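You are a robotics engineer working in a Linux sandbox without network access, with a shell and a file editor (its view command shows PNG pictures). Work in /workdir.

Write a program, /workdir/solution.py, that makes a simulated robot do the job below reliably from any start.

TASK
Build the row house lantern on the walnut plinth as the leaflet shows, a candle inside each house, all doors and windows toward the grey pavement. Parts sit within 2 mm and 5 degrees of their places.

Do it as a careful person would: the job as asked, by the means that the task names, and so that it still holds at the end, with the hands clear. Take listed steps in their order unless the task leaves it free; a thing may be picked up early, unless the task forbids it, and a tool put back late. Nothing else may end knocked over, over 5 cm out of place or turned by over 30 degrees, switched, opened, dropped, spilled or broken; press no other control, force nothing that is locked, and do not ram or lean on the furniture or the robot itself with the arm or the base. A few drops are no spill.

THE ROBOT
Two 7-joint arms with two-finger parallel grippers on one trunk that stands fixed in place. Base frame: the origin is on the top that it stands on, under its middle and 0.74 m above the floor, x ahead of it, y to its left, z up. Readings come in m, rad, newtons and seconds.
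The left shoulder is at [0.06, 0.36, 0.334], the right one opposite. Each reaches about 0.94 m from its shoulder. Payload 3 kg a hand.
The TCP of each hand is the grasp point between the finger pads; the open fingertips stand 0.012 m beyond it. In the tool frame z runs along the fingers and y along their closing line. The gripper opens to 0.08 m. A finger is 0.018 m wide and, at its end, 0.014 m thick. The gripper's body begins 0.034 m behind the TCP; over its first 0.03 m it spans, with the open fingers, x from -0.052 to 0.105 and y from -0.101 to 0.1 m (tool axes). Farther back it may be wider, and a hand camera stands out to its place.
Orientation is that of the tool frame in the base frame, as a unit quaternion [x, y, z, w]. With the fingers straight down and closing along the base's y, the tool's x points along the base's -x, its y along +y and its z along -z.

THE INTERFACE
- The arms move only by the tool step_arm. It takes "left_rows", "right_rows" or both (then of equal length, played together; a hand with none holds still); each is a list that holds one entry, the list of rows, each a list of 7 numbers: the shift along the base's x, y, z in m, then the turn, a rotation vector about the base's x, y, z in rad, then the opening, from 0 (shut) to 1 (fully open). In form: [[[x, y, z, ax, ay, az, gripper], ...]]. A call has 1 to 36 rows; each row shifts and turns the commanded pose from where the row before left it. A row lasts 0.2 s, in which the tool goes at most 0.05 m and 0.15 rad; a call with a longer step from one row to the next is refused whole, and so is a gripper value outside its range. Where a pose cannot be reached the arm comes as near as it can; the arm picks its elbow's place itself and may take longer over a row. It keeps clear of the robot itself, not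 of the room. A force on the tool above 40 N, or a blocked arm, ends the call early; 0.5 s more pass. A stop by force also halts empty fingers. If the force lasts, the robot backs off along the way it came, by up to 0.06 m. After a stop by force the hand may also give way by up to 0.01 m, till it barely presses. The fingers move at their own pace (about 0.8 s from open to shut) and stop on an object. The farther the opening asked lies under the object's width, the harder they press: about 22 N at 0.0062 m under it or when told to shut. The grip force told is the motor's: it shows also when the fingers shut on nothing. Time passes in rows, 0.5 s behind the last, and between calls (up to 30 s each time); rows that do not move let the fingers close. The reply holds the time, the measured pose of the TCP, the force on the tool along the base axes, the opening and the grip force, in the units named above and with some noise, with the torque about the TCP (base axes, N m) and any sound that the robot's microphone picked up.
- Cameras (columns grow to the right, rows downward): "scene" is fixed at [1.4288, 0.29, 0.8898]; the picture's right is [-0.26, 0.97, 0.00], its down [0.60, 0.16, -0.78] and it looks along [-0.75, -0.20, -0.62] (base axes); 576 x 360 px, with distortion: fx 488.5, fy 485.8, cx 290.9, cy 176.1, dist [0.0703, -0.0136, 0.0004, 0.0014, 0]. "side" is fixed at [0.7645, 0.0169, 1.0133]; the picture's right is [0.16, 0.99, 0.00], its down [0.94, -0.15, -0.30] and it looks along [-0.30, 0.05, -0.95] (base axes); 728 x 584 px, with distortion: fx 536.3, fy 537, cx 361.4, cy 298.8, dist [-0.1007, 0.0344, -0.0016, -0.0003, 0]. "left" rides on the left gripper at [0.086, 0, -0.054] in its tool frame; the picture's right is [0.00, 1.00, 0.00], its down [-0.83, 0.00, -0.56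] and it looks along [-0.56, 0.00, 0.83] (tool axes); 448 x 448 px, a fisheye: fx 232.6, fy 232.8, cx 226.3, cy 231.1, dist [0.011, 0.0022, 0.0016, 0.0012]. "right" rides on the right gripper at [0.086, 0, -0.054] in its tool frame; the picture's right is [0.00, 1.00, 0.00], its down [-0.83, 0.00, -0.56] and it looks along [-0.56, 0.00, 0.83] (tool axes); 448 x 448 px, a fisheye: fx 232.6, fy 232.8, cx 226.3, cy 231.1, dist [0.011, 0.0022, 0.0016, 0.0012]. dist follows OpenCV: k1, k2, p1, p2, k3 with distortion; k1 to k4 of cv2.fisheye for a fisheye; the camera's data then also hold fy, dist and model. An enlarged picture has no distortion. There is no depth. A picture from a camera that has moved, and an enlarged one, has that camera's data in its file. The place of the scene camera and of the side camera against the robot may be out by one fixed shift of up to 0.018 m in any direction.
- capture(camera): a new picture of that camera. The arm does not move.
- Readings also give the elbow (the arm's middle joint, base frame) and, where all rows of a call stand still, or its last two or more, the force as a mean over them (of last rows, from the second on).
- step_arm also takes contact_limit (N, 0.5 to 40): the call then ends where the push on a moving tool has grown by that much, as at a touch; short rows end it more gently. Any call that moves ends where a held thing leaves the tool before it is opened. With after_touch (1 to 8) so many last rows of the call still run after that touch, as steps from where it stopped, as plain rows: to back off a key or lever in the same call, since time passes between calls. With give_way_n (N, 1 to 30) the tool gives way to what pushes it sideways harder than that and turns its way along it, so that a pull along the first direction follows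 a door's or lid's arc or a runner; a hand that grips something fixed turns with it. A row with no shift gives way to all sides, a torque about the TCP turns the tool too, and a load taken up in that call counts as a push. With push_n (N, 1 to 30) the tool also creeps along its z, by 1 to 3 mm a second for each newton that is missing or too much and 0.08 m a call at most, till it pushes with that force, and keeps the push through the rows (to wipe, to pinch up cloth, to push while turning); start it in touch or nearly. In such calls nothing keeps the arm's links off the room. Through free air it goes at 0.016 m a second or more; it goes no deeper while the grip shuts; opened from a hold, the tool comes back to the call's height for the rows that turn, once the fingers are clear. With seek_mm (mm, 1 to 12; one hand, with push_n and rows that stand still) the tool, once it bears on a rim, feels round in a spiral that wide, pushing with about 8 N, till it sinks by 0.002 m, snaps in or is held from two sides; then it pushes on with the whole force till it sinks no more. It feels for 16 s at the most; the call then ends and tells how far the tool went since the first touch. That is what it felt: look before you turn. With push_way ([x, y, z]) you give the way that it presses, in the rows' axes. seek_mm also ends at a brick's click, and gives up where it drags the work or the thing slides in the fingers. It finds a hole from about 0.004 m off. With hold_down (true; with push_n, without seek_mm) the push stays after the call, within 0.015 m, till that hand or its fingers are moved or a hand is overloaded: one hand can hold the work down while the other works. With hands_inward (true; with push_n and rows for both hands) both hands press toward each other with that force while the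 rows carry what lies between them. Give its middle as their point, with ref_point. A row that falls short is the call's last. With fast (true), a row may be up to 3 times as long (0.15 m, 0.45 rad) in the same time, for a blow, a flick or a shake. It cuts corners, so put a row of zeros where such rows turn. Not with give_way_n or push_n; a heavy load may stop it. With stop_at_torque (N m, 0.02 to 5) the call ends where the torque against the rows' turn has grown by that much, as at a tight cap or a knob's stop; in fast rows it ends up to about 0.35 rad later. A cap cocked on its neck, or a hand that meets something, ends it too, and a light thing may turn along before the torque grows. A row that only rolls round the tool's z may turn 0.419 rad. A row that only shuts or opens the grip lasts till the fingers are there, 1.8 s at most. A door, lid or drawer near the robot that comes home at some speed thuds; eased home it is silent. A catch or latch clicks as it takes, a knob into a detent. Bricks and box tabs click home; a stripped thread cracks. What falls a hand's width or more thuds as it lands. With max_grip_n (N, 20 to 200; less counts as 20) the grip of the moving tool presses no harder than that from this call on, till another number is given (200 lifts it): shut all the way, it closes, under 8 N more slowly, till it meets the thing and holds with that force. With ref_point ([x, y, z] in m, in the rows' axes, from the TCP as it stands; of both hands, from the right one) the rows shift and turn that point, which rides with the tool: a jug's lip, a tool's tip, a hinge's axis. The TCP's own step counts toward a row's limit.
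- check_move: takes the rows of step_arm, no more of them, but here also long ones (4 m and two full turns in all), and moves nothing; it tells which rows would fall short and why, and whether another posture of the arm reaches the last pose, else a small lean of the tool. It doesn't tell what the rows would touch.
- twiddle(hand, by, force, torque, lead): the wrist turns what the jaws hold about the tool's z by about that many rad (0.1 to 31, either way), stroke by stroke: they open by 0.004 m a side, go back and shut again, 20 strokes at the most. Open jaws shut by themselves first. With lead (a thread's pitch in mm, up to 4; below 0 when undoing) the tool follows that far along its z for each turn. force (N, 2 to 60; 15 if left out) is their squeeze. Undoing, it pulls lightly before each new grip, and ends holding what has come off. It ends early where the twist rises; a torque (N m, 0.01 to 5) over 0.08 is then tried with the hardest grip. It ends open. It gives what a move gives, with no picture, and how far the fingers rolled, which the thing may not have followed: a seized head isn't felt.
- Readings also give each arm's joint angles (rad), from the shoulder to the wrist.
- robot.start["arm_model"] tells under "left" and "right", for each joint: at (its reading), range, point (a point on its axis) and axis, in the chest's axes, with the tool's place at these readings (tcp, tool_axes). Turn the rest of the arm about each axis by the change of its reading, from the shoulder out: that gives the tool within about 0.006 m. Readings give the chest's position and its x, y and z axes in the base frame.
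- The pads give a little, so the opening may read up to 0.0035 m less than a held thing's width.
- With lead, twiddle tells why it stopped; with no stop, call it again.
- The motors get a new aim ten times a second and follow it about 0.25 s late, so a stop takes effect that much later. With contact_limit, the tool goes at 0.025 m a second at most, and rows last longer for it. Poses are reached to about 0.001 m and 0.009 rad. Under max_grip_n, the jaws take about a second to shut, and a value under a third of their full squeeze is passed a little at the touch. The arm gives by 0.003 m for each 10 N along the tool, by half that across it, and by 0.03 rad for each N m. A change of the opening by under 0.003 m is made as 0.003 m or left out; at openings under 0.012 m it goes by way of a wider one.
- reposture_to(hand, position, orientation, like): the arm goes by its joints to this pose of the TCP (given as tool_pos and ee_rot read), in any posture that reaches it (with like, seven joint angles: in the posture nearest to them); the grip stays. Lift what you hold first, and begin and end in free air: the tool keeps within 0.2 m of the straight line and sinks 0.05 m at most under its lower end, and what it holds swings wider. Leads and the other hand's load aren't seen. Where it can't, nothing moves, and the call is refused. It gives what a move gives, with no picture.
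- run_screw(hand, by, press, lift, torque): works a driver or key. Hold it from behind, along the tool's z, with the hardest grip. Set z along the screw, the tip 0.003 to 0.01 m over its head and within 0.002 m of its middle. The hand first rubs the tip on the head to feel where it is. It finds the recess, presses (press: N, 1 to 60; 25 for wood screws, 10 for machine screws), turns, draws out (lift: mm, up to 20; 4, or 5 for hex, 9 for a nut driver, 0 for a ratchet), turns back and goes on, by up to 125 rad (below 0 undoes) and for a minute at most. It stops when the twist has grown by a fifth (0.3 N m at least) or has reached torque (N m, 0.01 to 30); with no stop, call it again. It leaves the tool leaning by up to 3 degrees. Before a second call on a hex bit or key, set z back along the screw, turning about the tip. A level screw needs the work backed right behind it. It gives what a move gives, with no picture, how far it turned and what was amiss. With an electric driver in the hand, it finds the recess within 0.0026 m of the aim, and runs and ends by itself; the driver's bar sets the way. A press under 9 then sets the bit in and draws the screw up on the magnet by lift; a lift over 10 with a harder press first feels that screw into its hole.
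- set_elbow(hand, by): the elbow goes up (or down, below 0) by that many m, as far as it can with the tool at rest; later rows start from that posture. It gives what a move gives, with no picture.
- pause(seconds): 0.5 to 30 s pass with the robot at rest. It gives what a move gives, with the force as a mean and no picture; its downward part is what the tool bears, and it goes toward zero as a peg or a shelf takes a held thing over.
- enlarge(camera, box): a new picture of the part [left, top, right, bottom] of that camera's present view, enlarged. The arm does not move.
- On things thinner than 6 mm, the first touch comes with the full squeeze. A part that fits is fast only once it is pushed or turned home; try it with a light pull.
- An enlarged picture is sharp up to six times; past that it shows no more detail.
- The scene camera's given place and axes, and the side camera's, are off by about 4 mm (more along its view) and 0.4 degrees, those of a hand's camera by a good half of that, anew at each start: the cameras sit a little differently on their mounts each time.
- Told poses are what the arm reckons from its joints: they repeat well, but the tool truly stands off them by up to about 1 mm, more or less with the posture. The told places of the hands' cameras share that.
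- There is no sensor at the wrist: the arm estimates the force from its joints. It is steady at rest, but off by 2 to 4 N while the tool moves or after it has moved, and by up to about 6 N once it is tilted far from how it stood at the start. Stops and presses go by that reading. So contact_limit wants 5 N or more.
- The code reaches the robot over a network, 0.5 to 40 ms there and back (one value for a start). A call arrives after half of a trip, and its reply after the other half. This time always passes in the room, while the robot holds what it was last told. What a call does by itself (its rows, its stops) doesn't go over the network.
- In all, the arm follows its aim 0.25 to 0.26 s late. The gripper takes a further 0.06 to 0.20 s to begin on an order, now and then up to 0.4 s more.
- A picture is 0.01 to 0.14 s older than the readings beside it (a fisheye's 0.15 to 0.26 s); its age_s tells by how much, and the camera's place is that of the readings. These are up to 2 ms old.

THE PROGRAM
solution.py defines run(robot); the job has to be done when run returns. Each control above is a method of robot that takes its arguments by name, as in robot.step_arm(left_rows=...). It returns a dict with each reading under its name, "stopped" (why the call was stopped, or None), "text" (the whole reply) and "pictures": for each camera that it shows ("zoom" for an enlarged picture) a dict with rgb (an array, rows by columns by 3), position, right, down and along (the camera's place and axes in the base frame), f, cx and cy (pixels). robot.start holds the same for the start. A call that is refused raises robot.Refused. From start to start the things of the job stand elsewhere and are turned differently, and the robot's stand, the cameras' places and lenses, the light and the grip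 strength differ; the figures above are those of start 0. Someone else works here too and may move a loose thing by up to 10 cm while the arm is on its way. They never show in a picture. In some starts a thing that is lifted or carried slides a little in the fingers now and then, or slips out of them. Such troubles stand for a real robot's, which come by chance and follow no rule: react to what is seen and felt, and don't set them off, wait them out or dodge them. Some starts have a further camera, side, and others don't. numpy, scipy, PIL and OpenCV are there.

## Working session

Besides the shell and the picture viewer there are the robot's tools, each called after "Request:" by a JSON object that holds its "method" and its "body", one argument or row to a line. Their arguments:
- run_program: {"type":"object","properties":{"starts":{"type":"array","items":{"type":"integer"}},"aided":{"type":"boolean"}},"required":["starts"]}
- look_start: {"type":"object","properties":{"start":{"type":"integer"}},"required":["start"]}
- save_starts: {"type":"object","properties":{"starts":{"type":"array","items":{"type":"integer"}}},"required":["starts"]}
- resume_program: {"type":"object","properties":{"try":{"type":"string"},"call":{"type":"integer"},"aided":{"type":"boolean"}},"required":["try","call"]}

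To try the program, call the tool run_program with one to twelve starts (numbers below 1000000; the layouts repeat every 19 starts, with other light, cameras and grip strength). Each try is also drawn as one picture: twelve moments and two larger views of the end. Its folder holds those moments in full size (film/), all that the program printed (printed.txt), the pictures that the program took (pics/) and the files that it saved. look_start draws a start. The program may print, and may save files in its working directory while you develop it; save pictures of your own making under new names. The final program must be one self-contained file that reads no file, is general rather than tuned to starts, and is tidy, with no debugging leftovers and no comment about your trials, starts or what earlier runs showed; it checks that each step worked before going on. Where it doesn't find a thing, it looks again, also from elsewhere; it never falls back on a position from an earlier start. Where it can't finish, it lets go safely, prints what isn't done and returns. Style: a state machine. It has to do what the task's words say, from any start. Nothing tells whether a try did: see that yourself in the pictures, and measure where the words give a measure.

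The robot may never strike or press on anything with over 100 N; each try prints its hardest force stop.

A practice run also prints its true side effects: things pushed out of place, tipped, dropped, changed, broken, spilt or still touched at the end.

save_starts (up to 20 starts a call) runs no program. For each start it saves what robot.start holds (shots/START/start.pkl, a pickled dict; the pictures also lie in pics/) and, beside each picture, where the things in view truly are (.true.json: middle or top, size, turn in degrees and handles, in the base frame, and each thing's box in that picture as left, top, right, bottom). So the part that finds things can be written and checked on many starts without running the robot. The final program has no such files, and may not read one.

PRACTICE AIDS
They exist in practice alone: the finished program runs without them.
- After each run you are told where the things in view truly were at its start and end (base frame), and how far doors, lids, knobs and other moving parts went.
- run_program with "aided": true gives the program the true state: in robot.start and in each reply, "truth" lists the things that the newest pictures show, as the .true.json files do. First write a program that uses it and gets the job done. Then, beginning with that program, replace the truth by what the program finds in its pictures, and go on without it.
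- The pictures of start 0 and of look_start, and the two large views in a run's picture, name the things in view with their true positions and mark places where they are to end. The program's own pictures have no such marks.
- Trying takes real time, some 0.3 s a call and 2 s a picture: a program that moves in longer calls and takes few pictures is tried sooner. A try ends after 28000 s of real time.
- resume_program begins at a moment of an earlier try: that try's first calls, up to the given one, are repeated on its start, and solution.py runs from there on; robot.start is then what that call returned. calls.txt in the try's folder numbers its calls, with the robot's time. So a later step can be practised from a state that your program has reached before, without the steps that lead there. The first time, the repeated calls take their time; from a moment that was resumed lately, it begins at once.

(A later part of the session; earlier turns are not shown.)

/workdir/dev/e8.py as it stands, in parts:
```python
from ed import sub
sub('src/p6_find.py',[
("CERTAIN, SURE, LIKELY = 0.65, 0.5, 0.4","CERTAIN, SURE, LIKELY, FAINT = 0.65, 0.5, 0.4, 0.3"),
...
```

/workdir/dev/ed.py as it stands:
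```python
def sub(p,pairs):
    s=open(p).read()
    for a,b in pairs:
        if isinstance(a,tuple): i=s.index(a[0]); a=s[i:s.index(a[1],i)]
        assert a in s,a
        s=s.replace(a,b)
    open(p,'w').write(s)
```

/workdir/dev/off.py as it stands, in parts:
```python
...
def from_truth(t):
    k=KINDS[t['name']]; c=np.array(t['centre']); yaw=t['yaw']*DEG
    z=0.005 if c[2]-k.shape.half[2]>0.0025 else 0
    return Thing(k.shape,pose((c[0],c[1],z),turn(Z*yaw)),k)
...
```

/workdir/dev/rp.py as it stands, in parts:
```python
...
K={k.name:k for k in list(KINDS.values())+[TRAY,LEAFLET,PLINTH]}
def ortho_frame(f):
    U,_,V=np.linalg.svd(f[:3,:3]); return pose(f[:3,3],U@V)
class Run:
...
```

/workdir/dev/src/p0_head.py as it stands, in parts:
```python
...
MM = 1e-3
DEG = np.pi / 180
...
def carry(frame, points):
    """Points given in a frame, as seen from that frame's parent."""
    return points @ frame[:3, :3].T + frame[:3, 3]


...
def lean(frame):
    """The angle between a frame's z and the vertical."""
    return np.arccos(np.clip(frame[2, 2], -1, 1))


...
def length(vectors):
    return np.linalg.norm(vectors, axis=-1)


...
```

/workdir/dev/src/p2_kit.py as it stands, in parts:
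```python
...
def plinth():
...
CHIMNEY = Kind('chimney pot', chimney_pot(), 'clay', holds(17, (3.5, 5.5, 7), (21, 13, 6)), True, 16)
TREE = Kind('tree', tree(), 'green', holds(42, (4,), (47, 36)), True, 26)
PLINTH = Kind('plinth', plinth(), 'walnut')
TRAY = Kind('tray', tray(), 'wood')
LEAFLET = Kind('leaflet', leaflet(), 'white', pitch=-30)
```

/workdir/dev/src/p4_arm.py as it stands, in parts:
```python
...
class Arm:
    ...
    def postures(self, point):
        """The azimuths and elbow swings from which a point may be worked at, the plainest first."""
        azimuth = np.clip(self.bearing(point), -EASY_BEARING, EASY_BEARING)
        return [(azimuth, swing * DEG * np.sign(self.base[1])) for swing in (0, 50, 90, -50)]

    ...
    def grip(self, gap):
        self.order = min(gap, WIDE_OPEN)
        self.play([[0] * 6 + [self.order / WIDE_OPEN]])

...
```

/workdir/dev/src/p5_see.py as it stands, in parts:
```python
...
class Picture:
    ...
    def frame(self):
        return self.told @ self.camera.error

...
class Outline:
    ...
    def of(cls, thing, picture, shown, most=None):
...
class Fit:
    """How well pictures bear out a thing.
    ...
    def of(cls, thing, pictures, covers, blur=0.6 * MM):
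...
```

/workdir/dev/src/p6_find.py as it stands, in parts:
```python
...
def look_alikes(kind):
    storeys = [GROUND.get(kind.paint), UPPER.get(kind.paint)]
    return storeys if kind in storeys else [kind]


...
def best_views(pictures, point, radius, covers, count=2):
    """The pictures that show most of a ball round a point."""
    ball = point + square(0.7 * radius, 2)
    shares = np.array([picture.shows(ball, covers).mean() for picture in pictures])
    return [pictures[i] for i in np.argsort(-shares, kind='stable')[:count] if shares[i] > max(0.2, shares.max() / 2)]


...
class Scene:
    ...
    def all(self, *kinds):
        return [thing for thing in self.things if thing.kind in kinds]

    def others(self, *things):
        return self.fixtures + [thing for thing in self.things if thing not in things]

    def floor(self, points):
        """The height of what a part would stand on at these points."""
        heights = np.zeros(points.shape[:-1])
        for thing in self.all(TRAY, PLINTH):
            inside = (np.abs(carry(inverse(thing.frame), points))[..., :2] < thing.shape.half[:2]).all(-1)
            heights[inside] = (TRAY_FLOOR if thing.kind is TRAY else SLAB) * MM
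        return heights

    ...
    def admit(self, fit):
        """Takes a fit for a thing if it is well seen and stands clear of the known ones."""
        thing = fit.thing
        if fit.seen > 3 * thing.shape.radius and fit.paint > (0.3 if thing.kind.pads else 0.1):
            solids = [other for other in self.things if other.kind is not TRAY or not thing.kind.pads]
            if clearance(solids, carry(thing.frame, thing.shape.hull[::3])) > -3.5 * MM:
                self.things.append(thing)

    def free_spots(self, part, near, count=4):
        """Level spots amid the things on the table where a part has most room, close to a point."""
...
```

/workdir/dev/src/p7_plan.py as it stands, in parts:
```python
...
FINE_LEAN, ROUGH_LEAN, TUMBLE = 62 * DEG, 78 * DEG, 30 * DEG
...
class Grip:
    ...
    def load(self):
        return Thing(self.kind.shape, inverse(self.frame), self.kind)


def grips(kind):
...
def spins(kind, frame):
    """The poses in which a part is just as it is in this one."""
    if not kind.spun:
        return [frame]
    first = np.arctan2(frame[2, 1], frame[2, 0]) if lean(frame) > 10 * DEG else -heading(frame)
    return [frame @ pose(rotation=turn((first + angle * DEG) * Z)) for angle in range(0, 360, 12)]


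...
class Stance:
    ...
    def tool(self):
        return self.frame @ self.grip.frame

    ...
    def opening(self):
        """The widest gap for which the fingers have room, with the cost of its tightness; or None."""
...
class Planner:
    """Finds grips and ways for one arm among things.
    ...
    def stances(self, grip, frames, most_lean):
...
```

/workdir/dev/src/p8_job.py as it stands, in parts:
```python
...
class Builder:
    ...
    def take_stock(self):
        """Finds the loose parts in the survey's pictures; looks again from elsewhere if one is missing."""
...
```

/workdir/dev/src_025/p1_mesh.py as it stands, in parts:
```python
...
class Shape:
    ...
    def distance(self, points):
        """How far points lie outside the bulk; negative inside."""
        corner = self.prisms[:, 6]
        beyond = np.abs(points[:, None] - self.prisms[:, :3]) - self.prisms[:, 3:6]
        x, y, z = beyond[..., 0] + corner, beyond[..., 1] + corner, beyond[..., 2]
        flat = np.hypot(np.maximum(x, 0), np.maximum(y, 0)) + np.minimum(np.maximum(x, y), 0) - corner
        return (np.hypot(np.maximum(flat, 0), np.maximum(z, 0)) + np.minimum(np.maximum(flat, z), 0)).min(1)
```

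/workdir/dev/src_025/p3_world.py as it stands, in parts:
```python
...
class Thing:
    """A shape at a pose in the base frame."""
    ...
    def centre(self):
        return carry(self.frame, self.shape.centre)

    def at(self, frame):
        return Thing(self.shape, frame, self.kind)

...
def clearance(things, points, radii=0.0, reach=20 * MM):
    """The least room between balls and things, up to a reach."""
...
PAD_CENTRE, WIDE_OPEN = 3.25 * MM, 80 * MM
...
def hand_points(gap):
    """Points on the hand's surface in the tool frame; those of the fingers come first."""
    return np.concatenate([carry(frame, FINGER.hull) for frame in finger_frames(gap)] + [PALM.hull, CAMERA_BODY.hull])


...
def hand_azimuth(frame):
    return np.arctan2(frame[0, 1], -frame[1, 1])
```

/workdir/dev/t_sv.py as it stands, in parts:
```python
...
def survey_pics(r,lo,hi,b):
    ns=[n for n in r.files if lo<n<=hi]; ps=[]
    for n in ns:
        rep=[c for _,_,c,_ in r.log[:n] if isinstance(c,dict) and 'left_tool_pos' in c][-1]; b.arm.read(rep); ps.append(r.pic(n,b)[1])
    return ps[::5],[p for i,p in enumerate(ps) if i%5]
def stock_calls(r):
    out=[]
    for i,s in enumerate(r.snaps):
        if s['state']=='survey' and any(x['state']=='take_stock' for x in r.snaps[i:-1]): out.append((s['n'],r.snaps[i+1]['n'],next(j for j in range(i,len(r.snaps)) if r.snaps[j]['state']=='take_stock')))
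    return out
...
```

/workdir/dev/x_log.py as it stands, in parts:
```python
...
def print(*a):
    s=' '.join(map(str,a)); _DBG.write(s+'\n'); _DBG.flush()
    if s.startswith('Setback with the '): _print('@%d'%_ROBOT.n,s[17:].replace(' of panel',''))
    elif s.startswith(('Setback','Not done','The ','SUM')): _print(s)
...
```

```bash
cd /workdir/dev; cat t_sv.py t_st.py all_st.sh rp.py; cat x_log.py; cat build.py; cat fin.py
```

```text
from rp import *
def survey_pics(r,lo,hi,b):
    ns=[n for n in r.files if lo<n<=hi]; ps=[]
    for n in ns:
        rep=[c for _,_,c,_ in r.log[:n] if isinstance(c,dict) and 'left_tool_pos' in c][-1]; b.arm.read(rep); ps.append(r.pic(n,b)[1])
    return ps[::5],[p for i,p in enumerate(ps) if i%5]
def stock_calls(r):
    out=[]
    for i,s in enumerate(r.snaps):
        if s['state']=='survey' and any(x['state']=='take_stock' for x in r.snaps[i:-1]): out.append((s['n'],r.snaps[i+1]['n'],next(j for j in range(i,len(r.snaps)) if r.snaps[j]['state']=='take_stock')))
    return out
if __name__=='__main__':
    r=Run(sys.argv[1])
    for lo,hi,j in stock_calls(r)[:int(sys.argv[2])]:
        b=r.at(r.snaps[j]['n']+1); after=b.scene.things
        wides,tiles=survey_pics(r,lo,hi,b); print('survey',lo,hi,len(after),'things')
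        tr=[from_truth(t) for t in b.truth if t['name']!='walnut plinth']
        base=Scene(b.scene.fixtures); base.things=b.scene.all(TRAY,PLINTH,LEAFLET)+tr
        for t in tr:
            cov=base.others(t); v=best_views(tiles,t.centre,t.shape.radius,cov); f=Fit.of(settle(t,v,cov,3*MM),v,cov)
            m=min([a for a in after if a.kind.pads],key=lambda a:length(a.centre-t.centre))
            ok=length(m.centre-t.centre)<4*MM and m.kind is t.kind and lean(m.frame)<.1
            if not ok or f.edges<.55: print('  %-20s %s n%d e%.2f p%.2f s%.0f grain%.2f'%(t.kind.name,t.centre[:2].round(2),len(v),f.edges,f.paint,f.seen*1e3,v[0].grain(t.centre)*1e3 if v else 0),'' if ok else 'GOT %s d%.0f lean%.0f'%(m.kind.name,length(m.centre-t.centre)*1e3,lean(m.frame)/DEG))
        print('  trees',len(b.scene.all(TREE)),[round(lean(t.frame)/DEG) for t in b.scene.all(TREE)])
        if lo==0: save('/tmp/a.png',grid([draw(p,after) for p in tiles[:16]],4)[::2,::2] if 0 else cv2.resize(grid([draw(p,after) for p in tiles[:16]],4),None,fx=.8,fy=.8,interpolation=cv2.INTER_AREA))
from t_sv import *
for name in sys.argv[2:]:
  r=Run(name)
  for lo,hi,j in stock_calls(r)[:int(sys.argv[1])]:
    b=r.at(r.snaps[j]['n']+1); b.scene.things=b.scene.all(TRAY,PLINTH,LEAFLET)+list(b.placed.values()); b.wides,b.tiles=survey_pics(r,lo,hi,b); t0=time.process_time(); b.take_stock()
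    bad=[]; loose=[a for a in b.scene.things if a.kind.pads]
    for t in [from_truth(t) for t in b.truth if t['name']!='walnut plinth']:
        m=min(loose,key=lambda a:length(a.centre-t.centre))
        if not(length(m.centre-t.centre)<4*MM and m.kind is t.kind and lean(m.frame)<.1): bad.append((t.kind.name,m.kind.name,round(length(m.centre-t.centre)*1e3),round(lean(m.frame)/DEG)))
    print(name,lo,len(b.scene.things),'%.0fs'%(time.process_time()-t0),bad,[round(lean(t.frame)/DEG) for t in b.scene.all(TREE) if lean(t.frame)>.1] or '',flush=True)
export OMP_NUM_THREADS=1
R=($(cd /workdir/runs; ls 02*/calls.pkl | cut -d/ -f1)); A=(); B=()
for i in "${!R[@]}"; do if ((i%2)); then A+=(${R[i]}); else B+=(${R[i]}); fi; done
python3 t_st.py $1 "${A[@]}" > /tmp/s1.txt 2>&1 & python3 t_st.py $1 "${B[@]}" > /tmp/s2.txt 2>&1; wait; sort /tmp/s1.txt /tmp/s2.txt | cut -c1-200
"""replay helper: rebuild the program's state at a call of a run"""
from off import *
for f in sorted(glob.glob('/workdir/dev/src/p8*.py')): exec(compile(open(f).read(),f,'exec'))
K={k.name:k for k in list(KINDS.values())+[TRAY,LEAFLET,PLINTH]}
def ortho_frame(f):
    U,_,V=np.linalg.svd(f[:3,:3]); return pose(f[:3,3],U@V)
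class Run:
    def __init__(s,name):
        s.dir='/workdir/runs/'+name; s.d=pickle.load(open(s.dir+'/calls.pkl','rb')); s.log=s.d['log']; s.snaps=s.d['snaps']
        files=sorted(glob.glob(s.dir+'/pics/*_zoom.png'),key=lambda f:int(f.split('/')[-1].split('_')[0]))
        s.files=dict(zip([i+1 for i,l in enumerate(s.log) if l[0]=='enlarge' and isinstance(l[2],dict)],files))
    def at(s,n):
        """builder as it was at the state that made call n, arm readings after call n"""
        class R: start=s.d['start']; Refused=RuntimeError; check_move=staticmethod(lambda **k:{'text':''})
        b=Builder(R); sn=[x for x in s.snaps if x['n']<n][-1]; b.snap=sn
        b.scene.things=[Thing(K[k].shape,ortho_frame(f),K[k]) for k,_,f in sn['things']]
        b.plinth=(b.scene.all(PLINTH) or [None])[0]
        b.placed={b.steps[i]:b.scene.things[j] for i,j in sn['placed'].items()}
        b.step=None if sn['step'] is None else b.steps[sn['step']]
        rep=[c for _,_,c,_ in s.log[:n] if isinstance(c,dict) and 'left_tool_pos' in c][-1]
        for a in b.arms:
            a.read(rep); c=b.cameras[a]; c.error,c.gains=sn['cams'][a.name]
        b.arm=b.arms[0]
        if sn['load']: k=K[sn['load'][0]]; b.arm.load=Thing(k.shape,sn['load'][1],k)
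        b.truth=([c['truth'] for _,_,c,_ in s.log[:n] if isinstance(c,dict) and c.get('truth')] or [None])[-1]
        return b
    def pic(s,n,b=None):
        b=b or s.at(n); name,kw,c,_=s.log[n-1]; d=dict(c['pictures']['zoom']); d['rgb']=cv2.imread(s.files[n])[:,:,::-1].copy()
        a=b.arms[kw['camera']=='right']; return b,Picture(b.cameras[a],d)
import pickle as _pk, time as _time, traceback as _tb
_DBG=open('debug.txt','w'); _print=print
def print(*a):
    s=' '.join(map(str,a)); _DBG.write(s+'\n'); _DBG.flush()
    if s.startswith('Setback with the '): _print('@%d'%_ROBOT.n,s[17:].replace(' of panel',''))
    elif s.startswith(('Setback','Not done','The ','SUM')): _print(s)
def _say(*a): print('   ',*a)
class _Log:
    def __init__(s,robot): s.r=robot; s.start=robot.start; s.Refused=robot.Refused; s.log=[]; s.n=0; s.t=0; s.truth={}
    def __getattr__(s,name):
        f=getattr(s.r,name)
        def call(**kw):
            s.n+=1; t=_time.time()
            try: rep=f(**kw)
            except s.Refused as e: s.log.append((name,kw,str(e),0)); raise
            c=dict(rep); c['pictures']={k:{a:b for a,b in v.items() if a!='rgb'} for k,v in rep.get('pictures',{}).items()}
            s.t=rep.get('time',s.t); s.last=rep
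            if rep.get('stopped'): _say('stopped@%d:'%s.n,str(rep['stopped'])[8:90])
            if name=='check_move' and 'would fall short' in rep['text']: _say('refused way@%d'%s.n)
            s.log.append((name,kw,c,_time.time()-t)); return rep
        return call
def _fs(fit): return 'e%.2f p%.2f s%.0f'%(fit.edges,fit.paint,fit.seen*1e3)
def _err(thing):
    tr=[t for t in (getattr(_ROBOT,'last',{}).get('truth') or [])]
    if not tr: return ''
    t=min(tr,key=lambda t:length(np.array(t['centre'])-thing.centre)); d=(thing.frame[:3,3]-np.array(t['centre']))[:2]*1e3
    if length(d)>30: return ''
    return 'err %.1f %.1f y%.1f'%(*d,0 if thing.kind.spun else wrapped(heading(thing.frame)-t['yaw']*DEG)/DEG)
def _wrap(owner,name,after):
    f=getattr(owner,name) if not isinstance(owner,dict) else owner[name]
    def g(*a,**k):
        r=f(*a,**k); after(r,*a); return r
    if isinstance(owner,dict): owner[name]=g
    else: setattr(owner,name,g)
_wrap(Builder,'refit',lambda r,b,t,p,*a:_say('refit@%d'%_ROBOT.n,t.kind.name,_fs(r),'moved',((r.thing.frame-t.frame)[:3,3]*1e3).round(1),_err(r.thing)))
_wrap(globals(),'settle_held',lambda r,t,p:_say('held@%d'%_ROBOT.n,_fs(r),'moved',((r.thing.frame-t.frame)[:3,3]@p.tool[:3,:3]*1e3).round(1),'turn %.1f'%(mismatch(r.thing,t.frame)[2]/DEG),_err(r.thing)))
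for _n in ('examine','examine_freely'): _wrap(Scene,_n,lambda r,s,k,spot,pics,c,_n=_n:(_STATE=='inspect' or _n!='examine') and _say('%s@%d'%(_n,_ROBOT.n),r.thing.kind.name,len(pics),_fs(r),'lean %.0f'%(lean(r.thing.frame)/DEG),_err(r.thing)))
_wrap(Builder,'follow_build',lambda r,b,*a:_say('build@%d'%_ROBOT.n,r,_err(b.plinth)))
_wrap(Arm,'feel_down',lambda r,a,*x:_say('feel %.1f'%(r*1e3),'force',a.force.round(1)))
#_wrap(globals(),'mismatch',lambda r,*a:_STATE=='verify' and _say('mismatch %.2f %.2f mm %.1f deg'%(r[0]*1e3,r[1]*1e3,r[2]/DEG),((inverse(a[1])@a[0].frame)[:2,3]*1e3).round(1)))
_wrap(Arm,'trim',lambda r,a,e:_say('trim',((a.tool-e)[:3,3]*1e3).round(1)))
def _gauge(b,pictures,f=Builder.gauge):
    e0=b.camera.error; r=f(b,pictures); d=inverse(e0)@b.camera.error; P=r[b.plinth].frame
    if b.placed:
        _say('gauge@%d'%_ROBOT.n,len(pictures),'views cam',(d[:3,3]*1e3).round(1),(turn_between(np.eye(3),d[:3,:3])/DEG).round(2),'plinth e%.2f'%Fit.of(r[b.plinth],pictures,b.scene.others(b.plinth),MM).edges,_err(r[b.plinth]))
        _say(' '.join('%d(%.1f %.1f z%.1f y%.1f e%.0f)'%(i,*((inverse(P@s.place)@r[b.placed[s]].frame)[:3,3]*1e3),0 if s.kind.spun else heading(inverse(P)@r[b.placed[s]].frame)/DEG,100*Fit.of(r[b.placed[s]],pictures,b.scene.others(b.placed[s]),MM).edges) for i,s in enumerate(b.steps) if b.placed.get(s) in r and len(b.above(s))<2))
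    return r
Builder.gauge=_gauge
def _bundle(cam,things,pics):
    n=6+4*len(things)+6*len(pics); F=np.zeros(n); F[:3]=(2*MM)**-2; F[3:6]=(.2*DEG)**-2
    for k,t in enumerate(things): F[6+4*k:10+4*k]=np.array([5*MM,5*MM,1*MM,(.01 if t.kind.spun else 5)*DEG])**-2
    o=6+4*len(things)
    for i in range(len(pics)): F[o+6*i:o+6*i+6]=[(.5*MM)**-2]*3+[(.04*DEG)**-2]*3
    moved=np.zeros(n)
    for reach in (2,1.5,1,.7,.5,.5):
        M=np.diag(F); g=-F*moved
        for i,p in enumerate(pics):
            for k,t in enumerate(things):
                ol=Outline.of(t,p,lambda P:p.shows(P,[c for c in things if c is not t]))
                if len(ol.points)<8: continue
                off,w=ol.offsets(p,reach*MM); J=np.zeros((len(off),n)); J[:,6+4*k:10+4*k]=ol.leverage(t.centre)[:,[0,1,2,5]]
                J[:,:6]=J[:,o+6*i:o+6*i+6]=-ol.leverage(p.eye)@np.kron(np.eye(2),p.frame[:3,:3]); M+=J.T*w@J; g+=J.T*w@off
        s=np.linalg.solve(M,g); moved+=s
        for k,t in enumerate(things): a=s[6+4*k:10+4*k]; t.frame=nudged(t.frame,np.r_[a[:3],0,0,a[3]],t.centre)
        cam.error=cam.error@pose(s[:3],turn(s[3:6]))
        for i,p in enumerate(pics): a=s[o+6*i:o+6*i+6]; p.told=p.told@cam.error@pose(a[:3],turn(a[3:]))@inverse(cam.error)
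    return moved[:6]
def _measure(b):
    cam=b.camera; pics=[]; c=b.plinth.centre+.04*Z
    for az in (-90,-135,180,135,90,45,0,-45):
        if b.go_to([cam.viewpoint(c,heading(b.plinth.frame)+az*DEG,sl*DEG,d) for d in(.3,.36,.45) for sl in(50,40,28)]): pics.append(cam.picture_of(c,.145))
    steps=[s for s in b.steps if s in b.placed and s.kind is not CANDLE]; things=[b.plinth]+[b.placed[s] for s in steps]
    m=_bundle(cam,things,pics); print('MEASURE',len(pics),'views; camera',(m[:3]*1e3).round(1),(m[3:]/DEG).round(2))
    for s in steps:
        e=inverse(b.plinth.frame@s.place)@b.placed[s].frame
        _WORST.append((round(length(e[:2,3])*1e3,1),round(e[2,3]*1e3,1),s.kind.name))
        print('OFF %-20s %d %5.1f %5.1f %5.1f yaw %4.1f'%(s.kind.name,s.panel,*(e[:3,3]*1e3),0 if s.kind.spun else heading(e)/DEG))
_finish=Builder.finish; _WORST=[]; _CPU=[0]
def _fin(b):
    try:
        if b.placed and not b.arm.load: _measure(b)
    except Exception: _tb.print_exc()
    return _finish(b)
Builder.finish=_fin
_STATE=None; _T0=_time.time(); _SNAP=[]
def _snapshot(b): return dict(n=_ROBOT.n,state=_STATE,things=[(t.kind.name,t.kind is PLINTH,t.frame.copy()) for t in b.scene.things],cams={a.name:(c.error.copy(),c.gains) for a,c in b.cameras.items()},
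    load=b.arm and b.arm.load and (b.arm.load.kind.name,b.arm.load.frame.copy()),step=b.step and b.steps.index(b.step),placed={b.steps.index(s):b.scene.things.index(t) for s,t in b.placed.items() if t in b.scene.things})
def _state(name):
    f=getattr(Builder,name)
    def g(b):
        global _STATE
        _STATE=name; _SNAP.append(_snapshot(b)); t=_time.process_time()
        r=f(b); cpu=_time.process_time()-t; _CPU.append(cpu)
        extra=''
        if name=='choose': extra='== %s'%b.step
        if name=='plan' and r is State.APPROACH: s=b.stance; extra='%s final=%s az%.0f tilt%.0f gap%.0f at %s'%(b.arm.name,b.errand.final,hand_azimuth(s.tool)/DEG,np.arcsin(s.tool[2,0])/DEG,s.gap*1e3,inverse(s.grip.frame)[:3,3].round(3))
        if name=='grasp': extra='gap %.1f'%(b.arm.gap*1e3)
        if name in('survey','take_stock'): extra='%d things'%len(b.scene.things)
        if name=='calibrate': extra='%s %s'%((b.camera.error[:3,3]*1e3).round(1),(turn_between(np.eye(3),b.camera.error[:3,:3])/DEG).round(2))
        if extra or cpu>5: print('%s>%s n%d t%.0f real%.0f cpu%.0f %s'%(name,r.name,_ROBOT.n,_ROBOT.t,_time.time()-_T0,cpu,extra))
        return r
    setattr(Builder,name,g)
for _s in State:
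    if _s is not State.DONE: _state(_s.name.lower())
_run=run
def run(robot):
    global _ROBOT
    _ROBOT=p=_Log(robot)
    try: _run(p)
    finally:
        import resource; print('SUM calls %d t %.0f real %.0f maxcpu %.0f rss %.0f worst %s'%(p.n,p.t,_time.time()-_T0,max(_CPU),resource.getrusage(0).ru_maxrss/1024,' '.join(map(str,max(_WORST,default=())))))
        _pk.dump(dict(start=robot.start,log=p.log,snaps=_SNAP),open('calls.pkl','wb'))
import sys,glob
parts=sys.argv[1:] or sorted(glob.glob('/workdir/dev/src/p*.py'))
open('/workdir/solution.py','w').write('\n\n\n'.join(open(p).read().strip('\n') for p in parts)+'\n')
from rp import *
def table(truth):
    P=from_truth([t for t in truth if t['name']=='walnut plinth'][0]).frame; P[2,3]=0; out=[]
    for st in leaflet_steps():
        c=[t for t in truth if KINDS.get(t['name']) is st.kind]
        if not c: continue
        goal=(P@st.place)[:3,3]; t=min(c,key=lambda t:length(np.array(t['centre'])-goal-st.kind.shape.centre[2]*Z))
        d=(np.array(t['centre'])-goal)@P[:3,:3]*1e3
        out.append('%s(%.1f %.1f z%.1f y%.0f)'%(''.join(w[0] for w in st.kind.name.split()),d[0],d[1],d[2],0 if st.kind.spun else wrapped(t['yaw']*DEG-heading(P))/DEG))
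    return ' '.join(out)
if __name__=='__main__':
    for a in sys.argv[1:]:
        name,n=a.split(':'); print(name,table(Run(name).at(int(n)).truth))
```

```bash
cd /workdir/dev; cat > t_st.py <<'E'
from t_sv import *
for name in sys.argv[2:]:
  r=Run(name)
  for lo,hi,j in stock_calls(r)[:int(sys.argv[1])]:
    b=r.at(r.snaps[j]['n']+1); b.scene.things=b.scene.all(TRAY,PLINTH,LEAFLET)+list(b.placed.values()); b.wides,b.tiles=survey_pics(r,lo,hi,b); t0=time.process_time()
    tr=[from_truth(t) for t in b.truth if t['name']!='walnut plinth']; looks=[]
    def stub(part):
        c=[t for t in tr if t.kind in look_alikes(part.kind) and length((t.centre-part.centre)[:2])<20*MM]
        looks.append(part.kind.name[:7]+('+' if c else '-'))
        return Fit(c[0],1,.9,.9) if c else Fit(part,1,0,0)
    b.scrutinise=stub; b.take_stock()
    bad=[]; loose=[a for a in b.scene.things if a.kind.pads]
    for t in tr:
        m=min(loose,key=lambda a:length(a.centre-t.centre))
        if not(length(m.centre-t.centre)<4*MM and m.kind is t.kind and lean(m.frame)<.1): bad.append((t.kind.name,m.kind.name,round(length(m.centre-t.centre)*1e3),round(lean(m.frame)/DEG)))
    print(name,lo,len(b.scene.things),'%.0fs'%(time.process_time()-t0),bad,' '.join(looks),flush=True)
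E
cat > all_st.sh <<'E'
export OMP_NUM_THREADS=1
R=($(cd /workdir/runs; ls ${2:-02}*/calls.pkl | cut -d/ -f1)); A=(); B=()
for i in "${!R[@]}"; do if ((i%2)); then A+=(${R[i]}); else B+=(${R[i]}); fi; done
python3 t_st.py $1 "${A[@]}" > /tmp/s1.txt 2>&1 & python3 t_st.py $1 "${B[@]}" > /tmp/s2.txt 2>&1; wait; sort /tmp/s1.txt /tmp/s2.txt | cut -c1-200
E
time bash all_st.sh 1 02[678]
```

```text
026_start58 0 21 17s [] 
026_start59 0 21 15s [] 
026_start62 0 20 19s [] tree- tree- tree- tree- tree-
026_start64 0 21 17s [] 
026_start65 0 21 17s [] 
026_start66 0 21 18s [] 
026_start67 0 21 16s [] 
027_start68 0 21 15s [] 
027_start69 0 20 18s [] tree- tree- tree- tree- tree-
027_start70 0 21 16s [] 
027_start71 0 20 17s [] tree- tree- tree- tree- tree-
027_start72 0 21 18s [] chimney+
027_start73 0 21 15s [] 
028_start110 0 21 17s [('chimney pot', 'candle', 93, 0)] 
028_start129 0 21 17s [] chimney+
028_start91 0 20 18s [] tree- tree- tree- tree- tree- chimney+
real	2m18.823s
user	4m33.308s
sys	0m0.652s
```

```bash
cd /workdir/dev; cat > t_st2.py <<'E'
from t_sv import *
for name in sys.argv[1:]:
    r=Run(name); lo,hi,j=stock_calls(r)[0]
    b=r.at(r.snaps[j]['n']+1); b.scene.things=b.scene.all(TRAY,PLINTH,LEAFLET); b.wides,b.tiles=survey_pics(r,lo,hi,b); tiles=b.tiles
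    later=[s for s in r.snaps if s['state']=='choose'][0]; L=[Thing(K[k].shape,ortho_frame(f),K[k]) for k,_,f in later['things']]
    def stub(part):
        c=[t for t in L if t.kind in look_alikes(part.kind) and length((t.centre-part.centre)[:2])<20*MM]
        print('  look',part.kind.name,part.centre.round(3),bool(c))
        return Fit(c[0],1,.9,.9) if c else Fit(part,1,0,0)
    b.scrutinise=stub; print(name); b.take_stock()
    print('  chim',[(t.centre.round(3).tolist(),round(Fit.of(t,best_views(tiles,t.centre,t.shape.radius,b.scene.others(t)),b.scene.others(t)).edges,2)) for t in b.scene.all(CHIMNEY)],[t['centre'] for t in b.truth if 'chim' in t['name']])
    print('  trees',[t.centre.round(3).tolist() for t in L if t.kind is TREE])
E
export OMP_NUM_THREADS=1; python3 t_st2.py 026_start62 027_start69 028_start110 > /tmp/s1.txt 2>&1 & python3 t_st2.py 027_start71 028_start91 > /tmp/s2.txt 2>&1; wait; cat /tmp/s1.txt /tmp/s2.txt
```

```text
026_start62
  look tree [0.676 0.262 0.037] True
  chim [([0.507, 0.286, 0.016], np.float64(0.61)), ([0.554, 0.389, 0.011], np.float64(0.59))] [[0.506, 0.286, 0.016], [0.553, 0.389, 0.011]]
  trees [[0.692, 0.113, 0.032], [0.676, 0.262, 0.036]]
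027_start69
  look tree [0.574 0.351 0.037] True
  chim [([0.473, 0.335, 0.011], np.float64(0.56)), ([0.671, 0.282, 0.016], np.float64(0.6))] [[0.67, 0.282, 0.016], [0.472, 0.335, 0.011]]
  trees [[0.683, 0.106, 0.032], [0.574, 0.351, 0.037]]
028_start110
  chim [([0.653, 0.186, 0.016], np.float64(0.77)), ([0.653, 0.186, 0.016], np.float64(0.77))] [[0.653, 0.186, 0.016], [0.479, 0.338, 0.007]]
  trees [[0.615, 0.333, 0.037], [0.7, 0.132, 0.032]]
027_start71
  look tree [0.518 0.357 0.032] True
  chim [([0.587, 0.375, 0.016], np.float64(0.65)), ([0.762, 0.189, 0.011], np.float64(0.64))] [[0.586, 0.374, 0.016], [0.76, 0.189, 0.011]]
  trees [[0.623, 0.307, 0.037], [0.518, 0.357, 0.032]]
028_start91
  look tree [0.615 0.332 0.037] True
  look chimney pot [0.481 0.336 0.011] False
  look chimney pot [ 0.231 -0.251  0.016] False
  look chimney pot [ 0.3   -0.193  0.016] False
  look chimney pot [ 0.216 -0.129  0.016] False
  look chimney pot [ 0.216 -0.129  0.016] False
  chim [([0.654, 0.185, 0.016], np.float64(0.57))] [[0.653, 0.186, 0.016], [0.479, 0.338, 0.007]]
  trees [[0.7, 0.131, 0.032], [0.615, 0.332, 0.037]]
```

```bash
cd /workdir/dev; python3 - <<'E'
from ed import sub
sub('src/p6_find.py',[("""            if clearance(solids, carry(thing.frame, thing.shape.hull[::3])) > -3.5 * MM:
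""","""            is_new = all(length(other.centre - thing.centre) > thing.shape.half.min() for other in solids)
            if is_new and clearance(solids, carry(thing.frame, thing.shape.hull[::3])) > -3.5 * MM:
""")])
E
cat t_chain.py; cat x_fault.py; cat x_fault2.py
```

```text
"""errand chains for tumbled parts, planner only"""
from rp import *
import os
RESTS={'floor':[(Y,90),(X,90),(X,180)],'gable':[(Y,137),(X,90)],'flat':[(X,175),(Y,90)],'mansard':[(X,167),(Y,116),(X,-90)],'candle':[(Y,90),(Y,139)],'chimney':[(Y,87),(Y,180)],'tree':[(Y,88)]}
rng=np.random.default_rng(int(sys.argv[1]))
for name in sys.argv[2:]:
    r=Run(name); done=set()
    for sn in r.snaps:
        if sn['state']!='plan' or sn['step'] in done or sn['step'] in (1,2,4,5,7,8): continue
        done.add(sn['step']); snaps=r.snaps; r.snaps=[sn|{'n':0}]; b=r.at(sn['n']); r.snaps=snaps
        kind=b.step.kind; key=[k for k in RESTS if k in kind.name][0]; axis,angle=RESTS[key][rng.integers(len(RESTS[key]))]
        part=b.part=[t for t in b.scene.all(kind) if t not in b.placed.values()][0]; c0=part.centre
        for _ in range(200):
            part.frame=b.scene.resting(kind,turn(rng.uniform(0,6.3)*Z)@turn(axis*angle*DEG),c0+rng.normal(0,.02,3)).frame
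            if clearance(b.scene.others(part),carry(part.frame,part.shape.hull)+.6*MM*Z)>0: break
        else: print('no room'); continue
        if os.environ.get('ONLY','') not in kind.name: continue
        out=[]; t0=time.process_time(); c0=part.centre
        for it in range(6):
            ans=None
            for k,e in enumerate(b.errands()):
                for arm in b.arms:
                    for po in arm.postures(e.part.centre):
                        ans=ans or Planner(arm,b.scene.others(e.part),po,it).transfer(e)
                    if ans: break
                if ans: break
            if not ans: out.append('NONE'); break
            f=ans[1].frame; out.append('%s%s%d'%(arm.name[0],'' if e.part is part else '*',lean(f)/DEG+.5) if not e.final else arm.name[0]+'F')
            if e.final: break
            k=e.part.kind; R=f[:3,:3]; H=lambda R:-((k.shape.vertices-k.shape.centre)@R[2]).min()
            if e.part is part:
                rise=carry(f,k.shape.vertices)[:,2].min()-b.scene.floor(e.part.at(f).centre)
                out[-1]+='^'*int(rise>.01); ax=unit(np.cross(Z,R[:,2])+1e-9)
                while True:
                    c=min([R,turn(ax*DEG)@R,turn(-ax*DEG)@R],key=H)
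                    if c is R: break
                    R=c
            e.part.frame=b.scene.resting(k,R,e.part.at(f).centre).frame
        if 'NONE' in out: pickle.dump((name,sn['n'],[(t.kind.name,t.frame) for t in b.scene.things],b.scene.things.index(part)),open('/tmp/none_%s_%d.pkl'%(name[-2:],sn['step']),'wb'))
        print(name[-2:],kind.name[:12],'XY'[int(axis[1])],angle,c0[:2].round(2),' '.join(out),'%.0fs'%(time.process_time()-t0),flush=True)
_FAULT={}
_transport=Builder.transport
def _faulty(b):
    if not _FAULT:
        rng=np.random.default_rng(int(abs(b.robot.start['left_tool_pos'][0]*b.robot.start['right_tool_pos'][1])*1e8))
        d=rng.choice(17,6,replace=False).tolist()
        _FAULT.update(rng=rng,drops=set(d),late=d[0])
    rng,i,arm=_FAULT['rng'],b.steps.index(b.step),b.arm
    if i in _FAULT['drops'] and b.errand.final:
        def drive(poses):
            _FAULT['drops'].discard(i); k=int(len(poses)*rng.uniform(.3,.8)) if i==_FAULT['late'] else int(rng.integers(3,7)); z=arm.tool[2,3]; Arm.drive(arm,poses[:k])
            arm.grip(arm.gap+.008); arm.grip(0)
            raise Halted('INJ row %d up %.0f'%(k,(arm.tool[2,3]-z)*1e3))
        arm.drive=drive
    try: return _transport(b)
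    finally: arm.__dict__.pop('drive',None)
Builder.transport=_faulty
_F={}
def _plan_faults(b):
    if not _F:
        rng=np.random.default_rng(int(abs(b.robot.start['left_tool_pos'][0]*b.robot.start['right_tool_pos'][1])*1e8))
        _F.update(rng=rng,shift=int(rng.choice([0,1,3,4,6,9,11,15])),right=int(rng.choice([3,4,5,6,7,9,11,12])),unbuild=int(rng.choice([3,4,5,6,7,8,11])))
        print('The faults',{k:v for k,v in _F.items() if k!='rng'})
    return b.steps.index(b.step) if b.step else None
_transport=Builder.transport
def _t(b):
    if _plan_faults(b)==_F['shift'] and b.errand.final:
        _F['shift']=-1; rng=_F['rng']; d=rng.uniform(.02,.06)*level(rng.uniform(0,6.3))
        if b.steps.index(b.step)>8: d*=.3
        b.move_build(nudged(b.plinth.frame,np.r_[d,0,0,rng.uniform(-.1,.1)],b.plinth.centre)); print('The plinth INJ shift',(d*1e3).round())
    return _transport(b)
Builder.transport=_t
_solve=Builder.solve
def _s(b,task,point,without=None):
    if _plan_faults(b)==_F['right'] and without is not None and b.arm is b.arms[0] and b.setbacks[b.step]<2: return None
    return _solve(b,task,point,without)
Builder.solve=_s
_amiss=Builder.is_amiss
def _a(b,step,found,limit):
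    _plan_faults(b)
    if b.steps.index(step)==_F['unbuild'] and b.above(step) and limit<=TOLERANCE:
        _F['unbuild']=-1; print('The part INJ amiss'); return True
    return _amiss(b,step,found,limit)
Builder.is_amiss=_a
```

```bash
cd /workdir/dev; export OMP_NUM_THREADS=1; ls /workdir/runs/*/calls.pkl | cut -d/ -f4 | tr '\n' ' '; (ONLY=chim timeout 550 python3 t_chain.py 1 026_start58 026_start59 026_start62 026_start64 026_start65 026_start66 026_start67 > /tmp/s1.txt 2>&1 & ONLY=chim timeout 550 python3 t_chain.py 2 027_start68 027_start69 027_start70 027_start71 027_start73 028_start110 > /tmp/s2.txt 2>&1; wait); cat /tmp/s1.txt /tmp/s2.txt
```

```text
012_start3 014_start0 018_start12 018_start15 018_start6 019_start15 019_start2 019_start4 019_start5 020_start7 021_start11 021_start16 021_start9 022_start19 022_start20 022_start22 022_start33 022_start36 022_start37 023_start23 023_start25 023_start27 023_start29 023_start31 023_start32 023_start34 024_start38 024_start40 024_start43 024_start45 024_start47 024_start49 024_start53 025_start39 025_start41 025_start42 025_start44 025_start46 025_start51 025_start54 026_start58 026_start59 026_start62 026_start64 026_start65 026_start66 026_start67 027_start68 027_start69 027_start70 027_start71 027_start72 027_start73 028_start110 028_start129 028_start91 58 chimney pot Y 87 [0.64 0.31] l28^ lF 10s
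58 chimney pot Y 180 [0.62 0.32] l90^ lF 7s
59 chimney pot Y 180 [0.58 0.3 ] l90^ NONE 36s
59 chimney pot Y 87 [0.64 0.34] lF 1s
62 chimney pot Y 87 [0.5  0.28] NONE 27s
62 chimney pot Y 87 [0.53 0.39] NONE 12s
64 chimney pot Y 180 [0.74 0.17] l*0 l90^ lF 48s
64 chimney pot Y 180 [0.76 0.13] l180 l90^ lF 20s
65 chimney pot Y 87 [0.59 0.37] lF 8s
65 chimney pot Y 87 [0.56 0.41] lF 1s
66 chimney pot Y 87 [0.71 0.25] lF 3s
66 chimney pot Y 180 [0.7  0.24] l90^ lF 7s
67 chimney pot Y 87 [0.54 0.3 ] l14 lF 5s
67 chimney pot Y 87 [0.62 0.24] lF 1s
68 chimney pot Y 87 [0.45 0.32] lF 1s
68 chimney pot Y 180 [0.67 0.33] l90^ NONE 40s
69 chimney pot Y 180 [0.46 0.32] l90^ lF 8s
69 chimney pot Y 180 [0.7  0.27] l90^ lF 7s
70 chimney pot Y 180 [0.54 0.27] l90^ NONE 35s
70 chimney pot Y 87 [0.63 0.19] lF 1s
71 chimney pot Y 87 [0.59 0.36] l*0 l28^ lF 44s
71 chimney pot Y 180 [0.76 0.2 ] l180 l90^ lF 19s
73 chimney pot Y 87 [0.55 0.26] l28 lF 9s
73 chimney pot Y 180 [0.62 0.32] l90^ lF 8s
10 chimney pot Y 87 [0.64 0.18] l*0 lF 25s
10 chimney pot Y 87 [0.49 0.35] l14 lF 3s
```

```bash
cd /workdir/dev; ls -la /tmp/none_*; cat > t_why5.py <<'E'
from rp import *
for fn in sys.argv[1:]:
    name,n,things,ip=pickle.load(open(fn,'rb')); r=Run(name); sn=[s for s in r.snaps if s['n']==n and s['state']=='plan'][0]; r.snaps=[sn|{'n':0}]; b=r.at(n)
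    for t,(k,f) in zip(b.scene.things,things): t.frame=f
    part=b.part=b.scene.things[ip]; print(fn,part.centre.round(3),'axis',part.frame[:3,2].round(2),'floor',b.scene.floor(part.centre),'near',sorted((round(t.distance(part.centre[None],.3)[0]*1e3),t.kind.name if t.kind else '-') for t in b.scene.others(part))[:4])
    arm=b.arms[0]
    for po in arm.postures(part.centre)[:2]:
        pl=Planner(arm,b.scene.others(part),po); st=[s for g in grips(part.kind) for s in pl.stances(g,spins(part.kind,part.frame),ROUGH_LEAN)]
        op=[s for s in st if s.opening]; op.sort(key=lambda s:s.cost+s.opening[1]); w=[s for s in op[:40] if s.way]
        print('  stances',len(st),'open',len(op),'ways',len(w),[(round(s.cost+s.opening[1],1),round(hand_azimuth(s.tool)/DEG),round(np.arcsin(s.tool[2,0])/DEG),(s.grip.frame[:3,3]*1e3+PAD_CENTRE*1e3*s.grip.frame[:3,2]).round(1).tolist()[::2]) for s in w[:4]])
    print('  spots',[s.round(2).tolist() for s in b.scene.free_spots(part,b.plinth.centre)])
E
python3 t_why5.py /tmp/none_59* /tmp/none_62* /tmp/none_68* /tmp/none_70*
```

```text
-rw-r--r-- 1 agent agent 3773 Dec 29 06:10 /tmp/none_23_11.pkl
-rw-r--r-- 1 agent agent 3773 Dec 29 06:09 /tmp/none_23_13.pkl
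-rw-r--r-- 1 agent agent 3773 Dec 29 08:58 /tmp/none_25_13.pkl
-rw-r--r-- 1 agent agent 3773 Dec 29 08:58 /tmp/none_25_14.pkl
-rw-r--r-- 1 agent agent 3773 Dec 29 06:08 /tmp/none_25_3.pkl
-rw-r--r-- 1 agent agent 3773 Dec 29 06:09 /tmp/none_27_13.pkl
-rw-r--r-- 1 agent agent 3773 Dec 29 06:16 /tmp/none_29_11.pkl
-rw-r--r-- 1 agent agent 3773 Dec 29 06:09 /tmp/none_31_13.pkl
-rw-r--r-- 1 agent agent 3773 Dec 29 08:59 /tmp/none_32_13.pkl
-rw-r--r-- 1 agent agent 3773 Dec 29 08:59 /tmp/none_32_14.pkl
-rw-r--r-- 1 agent agent 3772 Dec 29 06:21 /tmp/none_36_3.pkl
-rw-r--r-- 1 agent agent 3773 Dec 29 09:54 /tmp/none_59_13.pkl
-rw-r--r-- 1 agent agent 3773 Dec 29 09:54 /tmp/none_62_13.pkl
-rw-r--r-- 1 agent agent 3773 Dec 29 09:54 /tmp/none_62_14.pkl
-rw-r--r-- 1 agent agent 3773 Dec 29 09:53 /tmp/none_68_14.pkl
-rw-r--r-- 1 agent agent 3773 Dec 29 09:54 /tmp/none_70_13.pkl
/tmp/none_59_13.pkl [ 0.284 -0.122  0.013] axis [ 0.71 -0.71  0.05] floor 0.005 near [(8, 'tray'), (143, 'plinth'), (172, 'red ground floor'), (177, 'red upper floor')]
  stances 614 open 0 ways 0 []
  stances 614 open 0 ways 0 []
  spots [[0.38, -0.12, 0.0], [0.54, 0.2, 0.0], [0.44, 0.2, 0.0], [0.28, -0.12, 0.0]]
/tmp/none_62_13.pkl [0.501 0.284 0.013] axis [-0.38 -0.92  0.05] floor 0.005 near [(8, 'tray'), (110, 'chimney pot'), (111, 'leaflet'), (164, 'tree')]
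  stances 614 open 0 ways 0 []
  stances 614 open 0 ways 0 []
  spots [[0.32, -0.14, 0.0], [0.56, 0.16, 0.0], [0.24, -0.06, 0.0], [0.58, 0.06, 0.0]]
/tmp/none_62_14.pkl [0.533 0.39  0.008] axis [0.83 0.55 0.05] floor 0.0 near [(24, 'tray'), (159, 'leaflet'), (179, 'tree'), (279, 'plinth')]
  stances 488 open 0 ways 0 []
  stances 488 open 0 ways 0 []
  spots [[0.32, -0.14, 0.0], [0.56, 0.16, 0.0], [0.24, -0.06, 0.0], [0.58, 0.06, 0.0]]
/tmp/none_68_14.pkl [ 0.268 -0.105  0.013] axis [-0.   -1.    0.05] floor 0.005 near [(8, 'tray'), (129, 'plinth'), (143, 'red ground floor'), (144, 'teal ground floor')]
  stances 614 open 0 ways 0 []
  stances 614 open 0 ways 0 []
  spots [[0.59, 0.03, 0.0], [0.27, -0.11, 0.0], [0.25, -0.01, 0.0], [0.55, 0.17, 0.0]]
/tmp/none_70_13.pkl [ 0.309 -0.144  0.013] axis [ 0.71 -0.71  0.05] floor 0.005 near [(8, 'tray'), (132, 'plinth'), (151, 'yellow ground floor'), (158, 'yellow upper floor')]
  stances 614 open 0 ways 0 []
  stances 614 open 0 ways 0 []
  spots [[0.31, -0.14, 0.0], [0.21, -0.12, 0.0], [0.49, 0.24, 0.0], [0.39, -0.08, 0.0]]
```

```bash
cd /workdir/dev; cat > t_why6.py <<'E'
from rp import *
fn=sys.argv[1]
name,n,things,ip=pickle.load(open(fn,'rb')); r=Run(name); sn=[s for s in r.snaps if s['n']==n and s['state']=='plan'][0]; r.snaps=[sn|{'n':0}]; b=r.at(n)
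for t,(k,f) in zip(b.scene.things,things): t.frame=f
part=b.part=b.scene.things[ip]; arm=b.arms[0]; print(part.frame.round(3), part.kind.pads, part.kind.widths)
pl=Planner(arm,b.scene.others(part),arm.postures(part.centre)[0]); st=[s for g in grips(part.kind) for s in pl.stances(g,spins(part.kind,part.frame),ROUGH_LEAN)]
res=[]
for s in st:
    pts=carry(s.tool,hand_points(s.grip.width+4*MM)); res.append((round(clearance(pl.things,pts)*1e3,1),round(clearance([s.grip.load.at(s.frame)],pts)*1e3,1),round(np.pi/DEG-lean(s.tool)/DEG),round(s.tool[2,1],2),round(s.tool[2,3]*1e3,1)))
print(sorted(res)[::-1][:10])
E
python3 t_why6.py /tmp/none_62_14.pkl
```

```text
[[ 0.044 -0.553  0.832  0.524]
 [ 0.029  0.833  0.552  0.383]
 [-0.999  0.     0.052  0.007]
 [ 0.     0.     0.     1.   ]] [(1, 0, 17), (1, 0, 21), (1, 0, 13), (1, 0, 6), (1, -3.5, 17), (1, 3.5, 17), (1, -5.5, 17), (1, 5.5, 17), (1, -7, 17), (1, 7, 17)] (0.056, 0.016)
[(np.float64(-0.5), np.float64(2.0), 18, np.float64(0.21), np.float64(17.9)), (np.float64(-0.5), np.float64(2.0), 18, np.float64(-0.21), np.float64(17.9)), (np.float64(-0.6), np.float64(2.0), 12, np.float64(0.21), np.float64(18.0)), (np.float64(-0.6), np.float64(2.0), 12, np.float64(-0.21), np.float64(18.0)), (np.float64(-1.2), np.float64(2.0), 26, np.float64(0.21), np.float64(17.7)), (np.float64(-1.2), np.float64(2.0), 26, np.float64(-0.21), np.float64(17.7)), (np.float64(-1.6), np.float64(2.0), 29, np.float64(0.21), np.float64(17.7)), (np.float64(-1.6), np.float64(2.0), 29, np.float64(-0.21), np.float64(17.7)), (np.float64(-1.6), np.float64(2.0), 14, np.float64(0.21), np.float64(18.0)), (np.float64(-1.6), np.float64(2.0), 14, np.float64(-0.21), np.float64(18.0))]
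```

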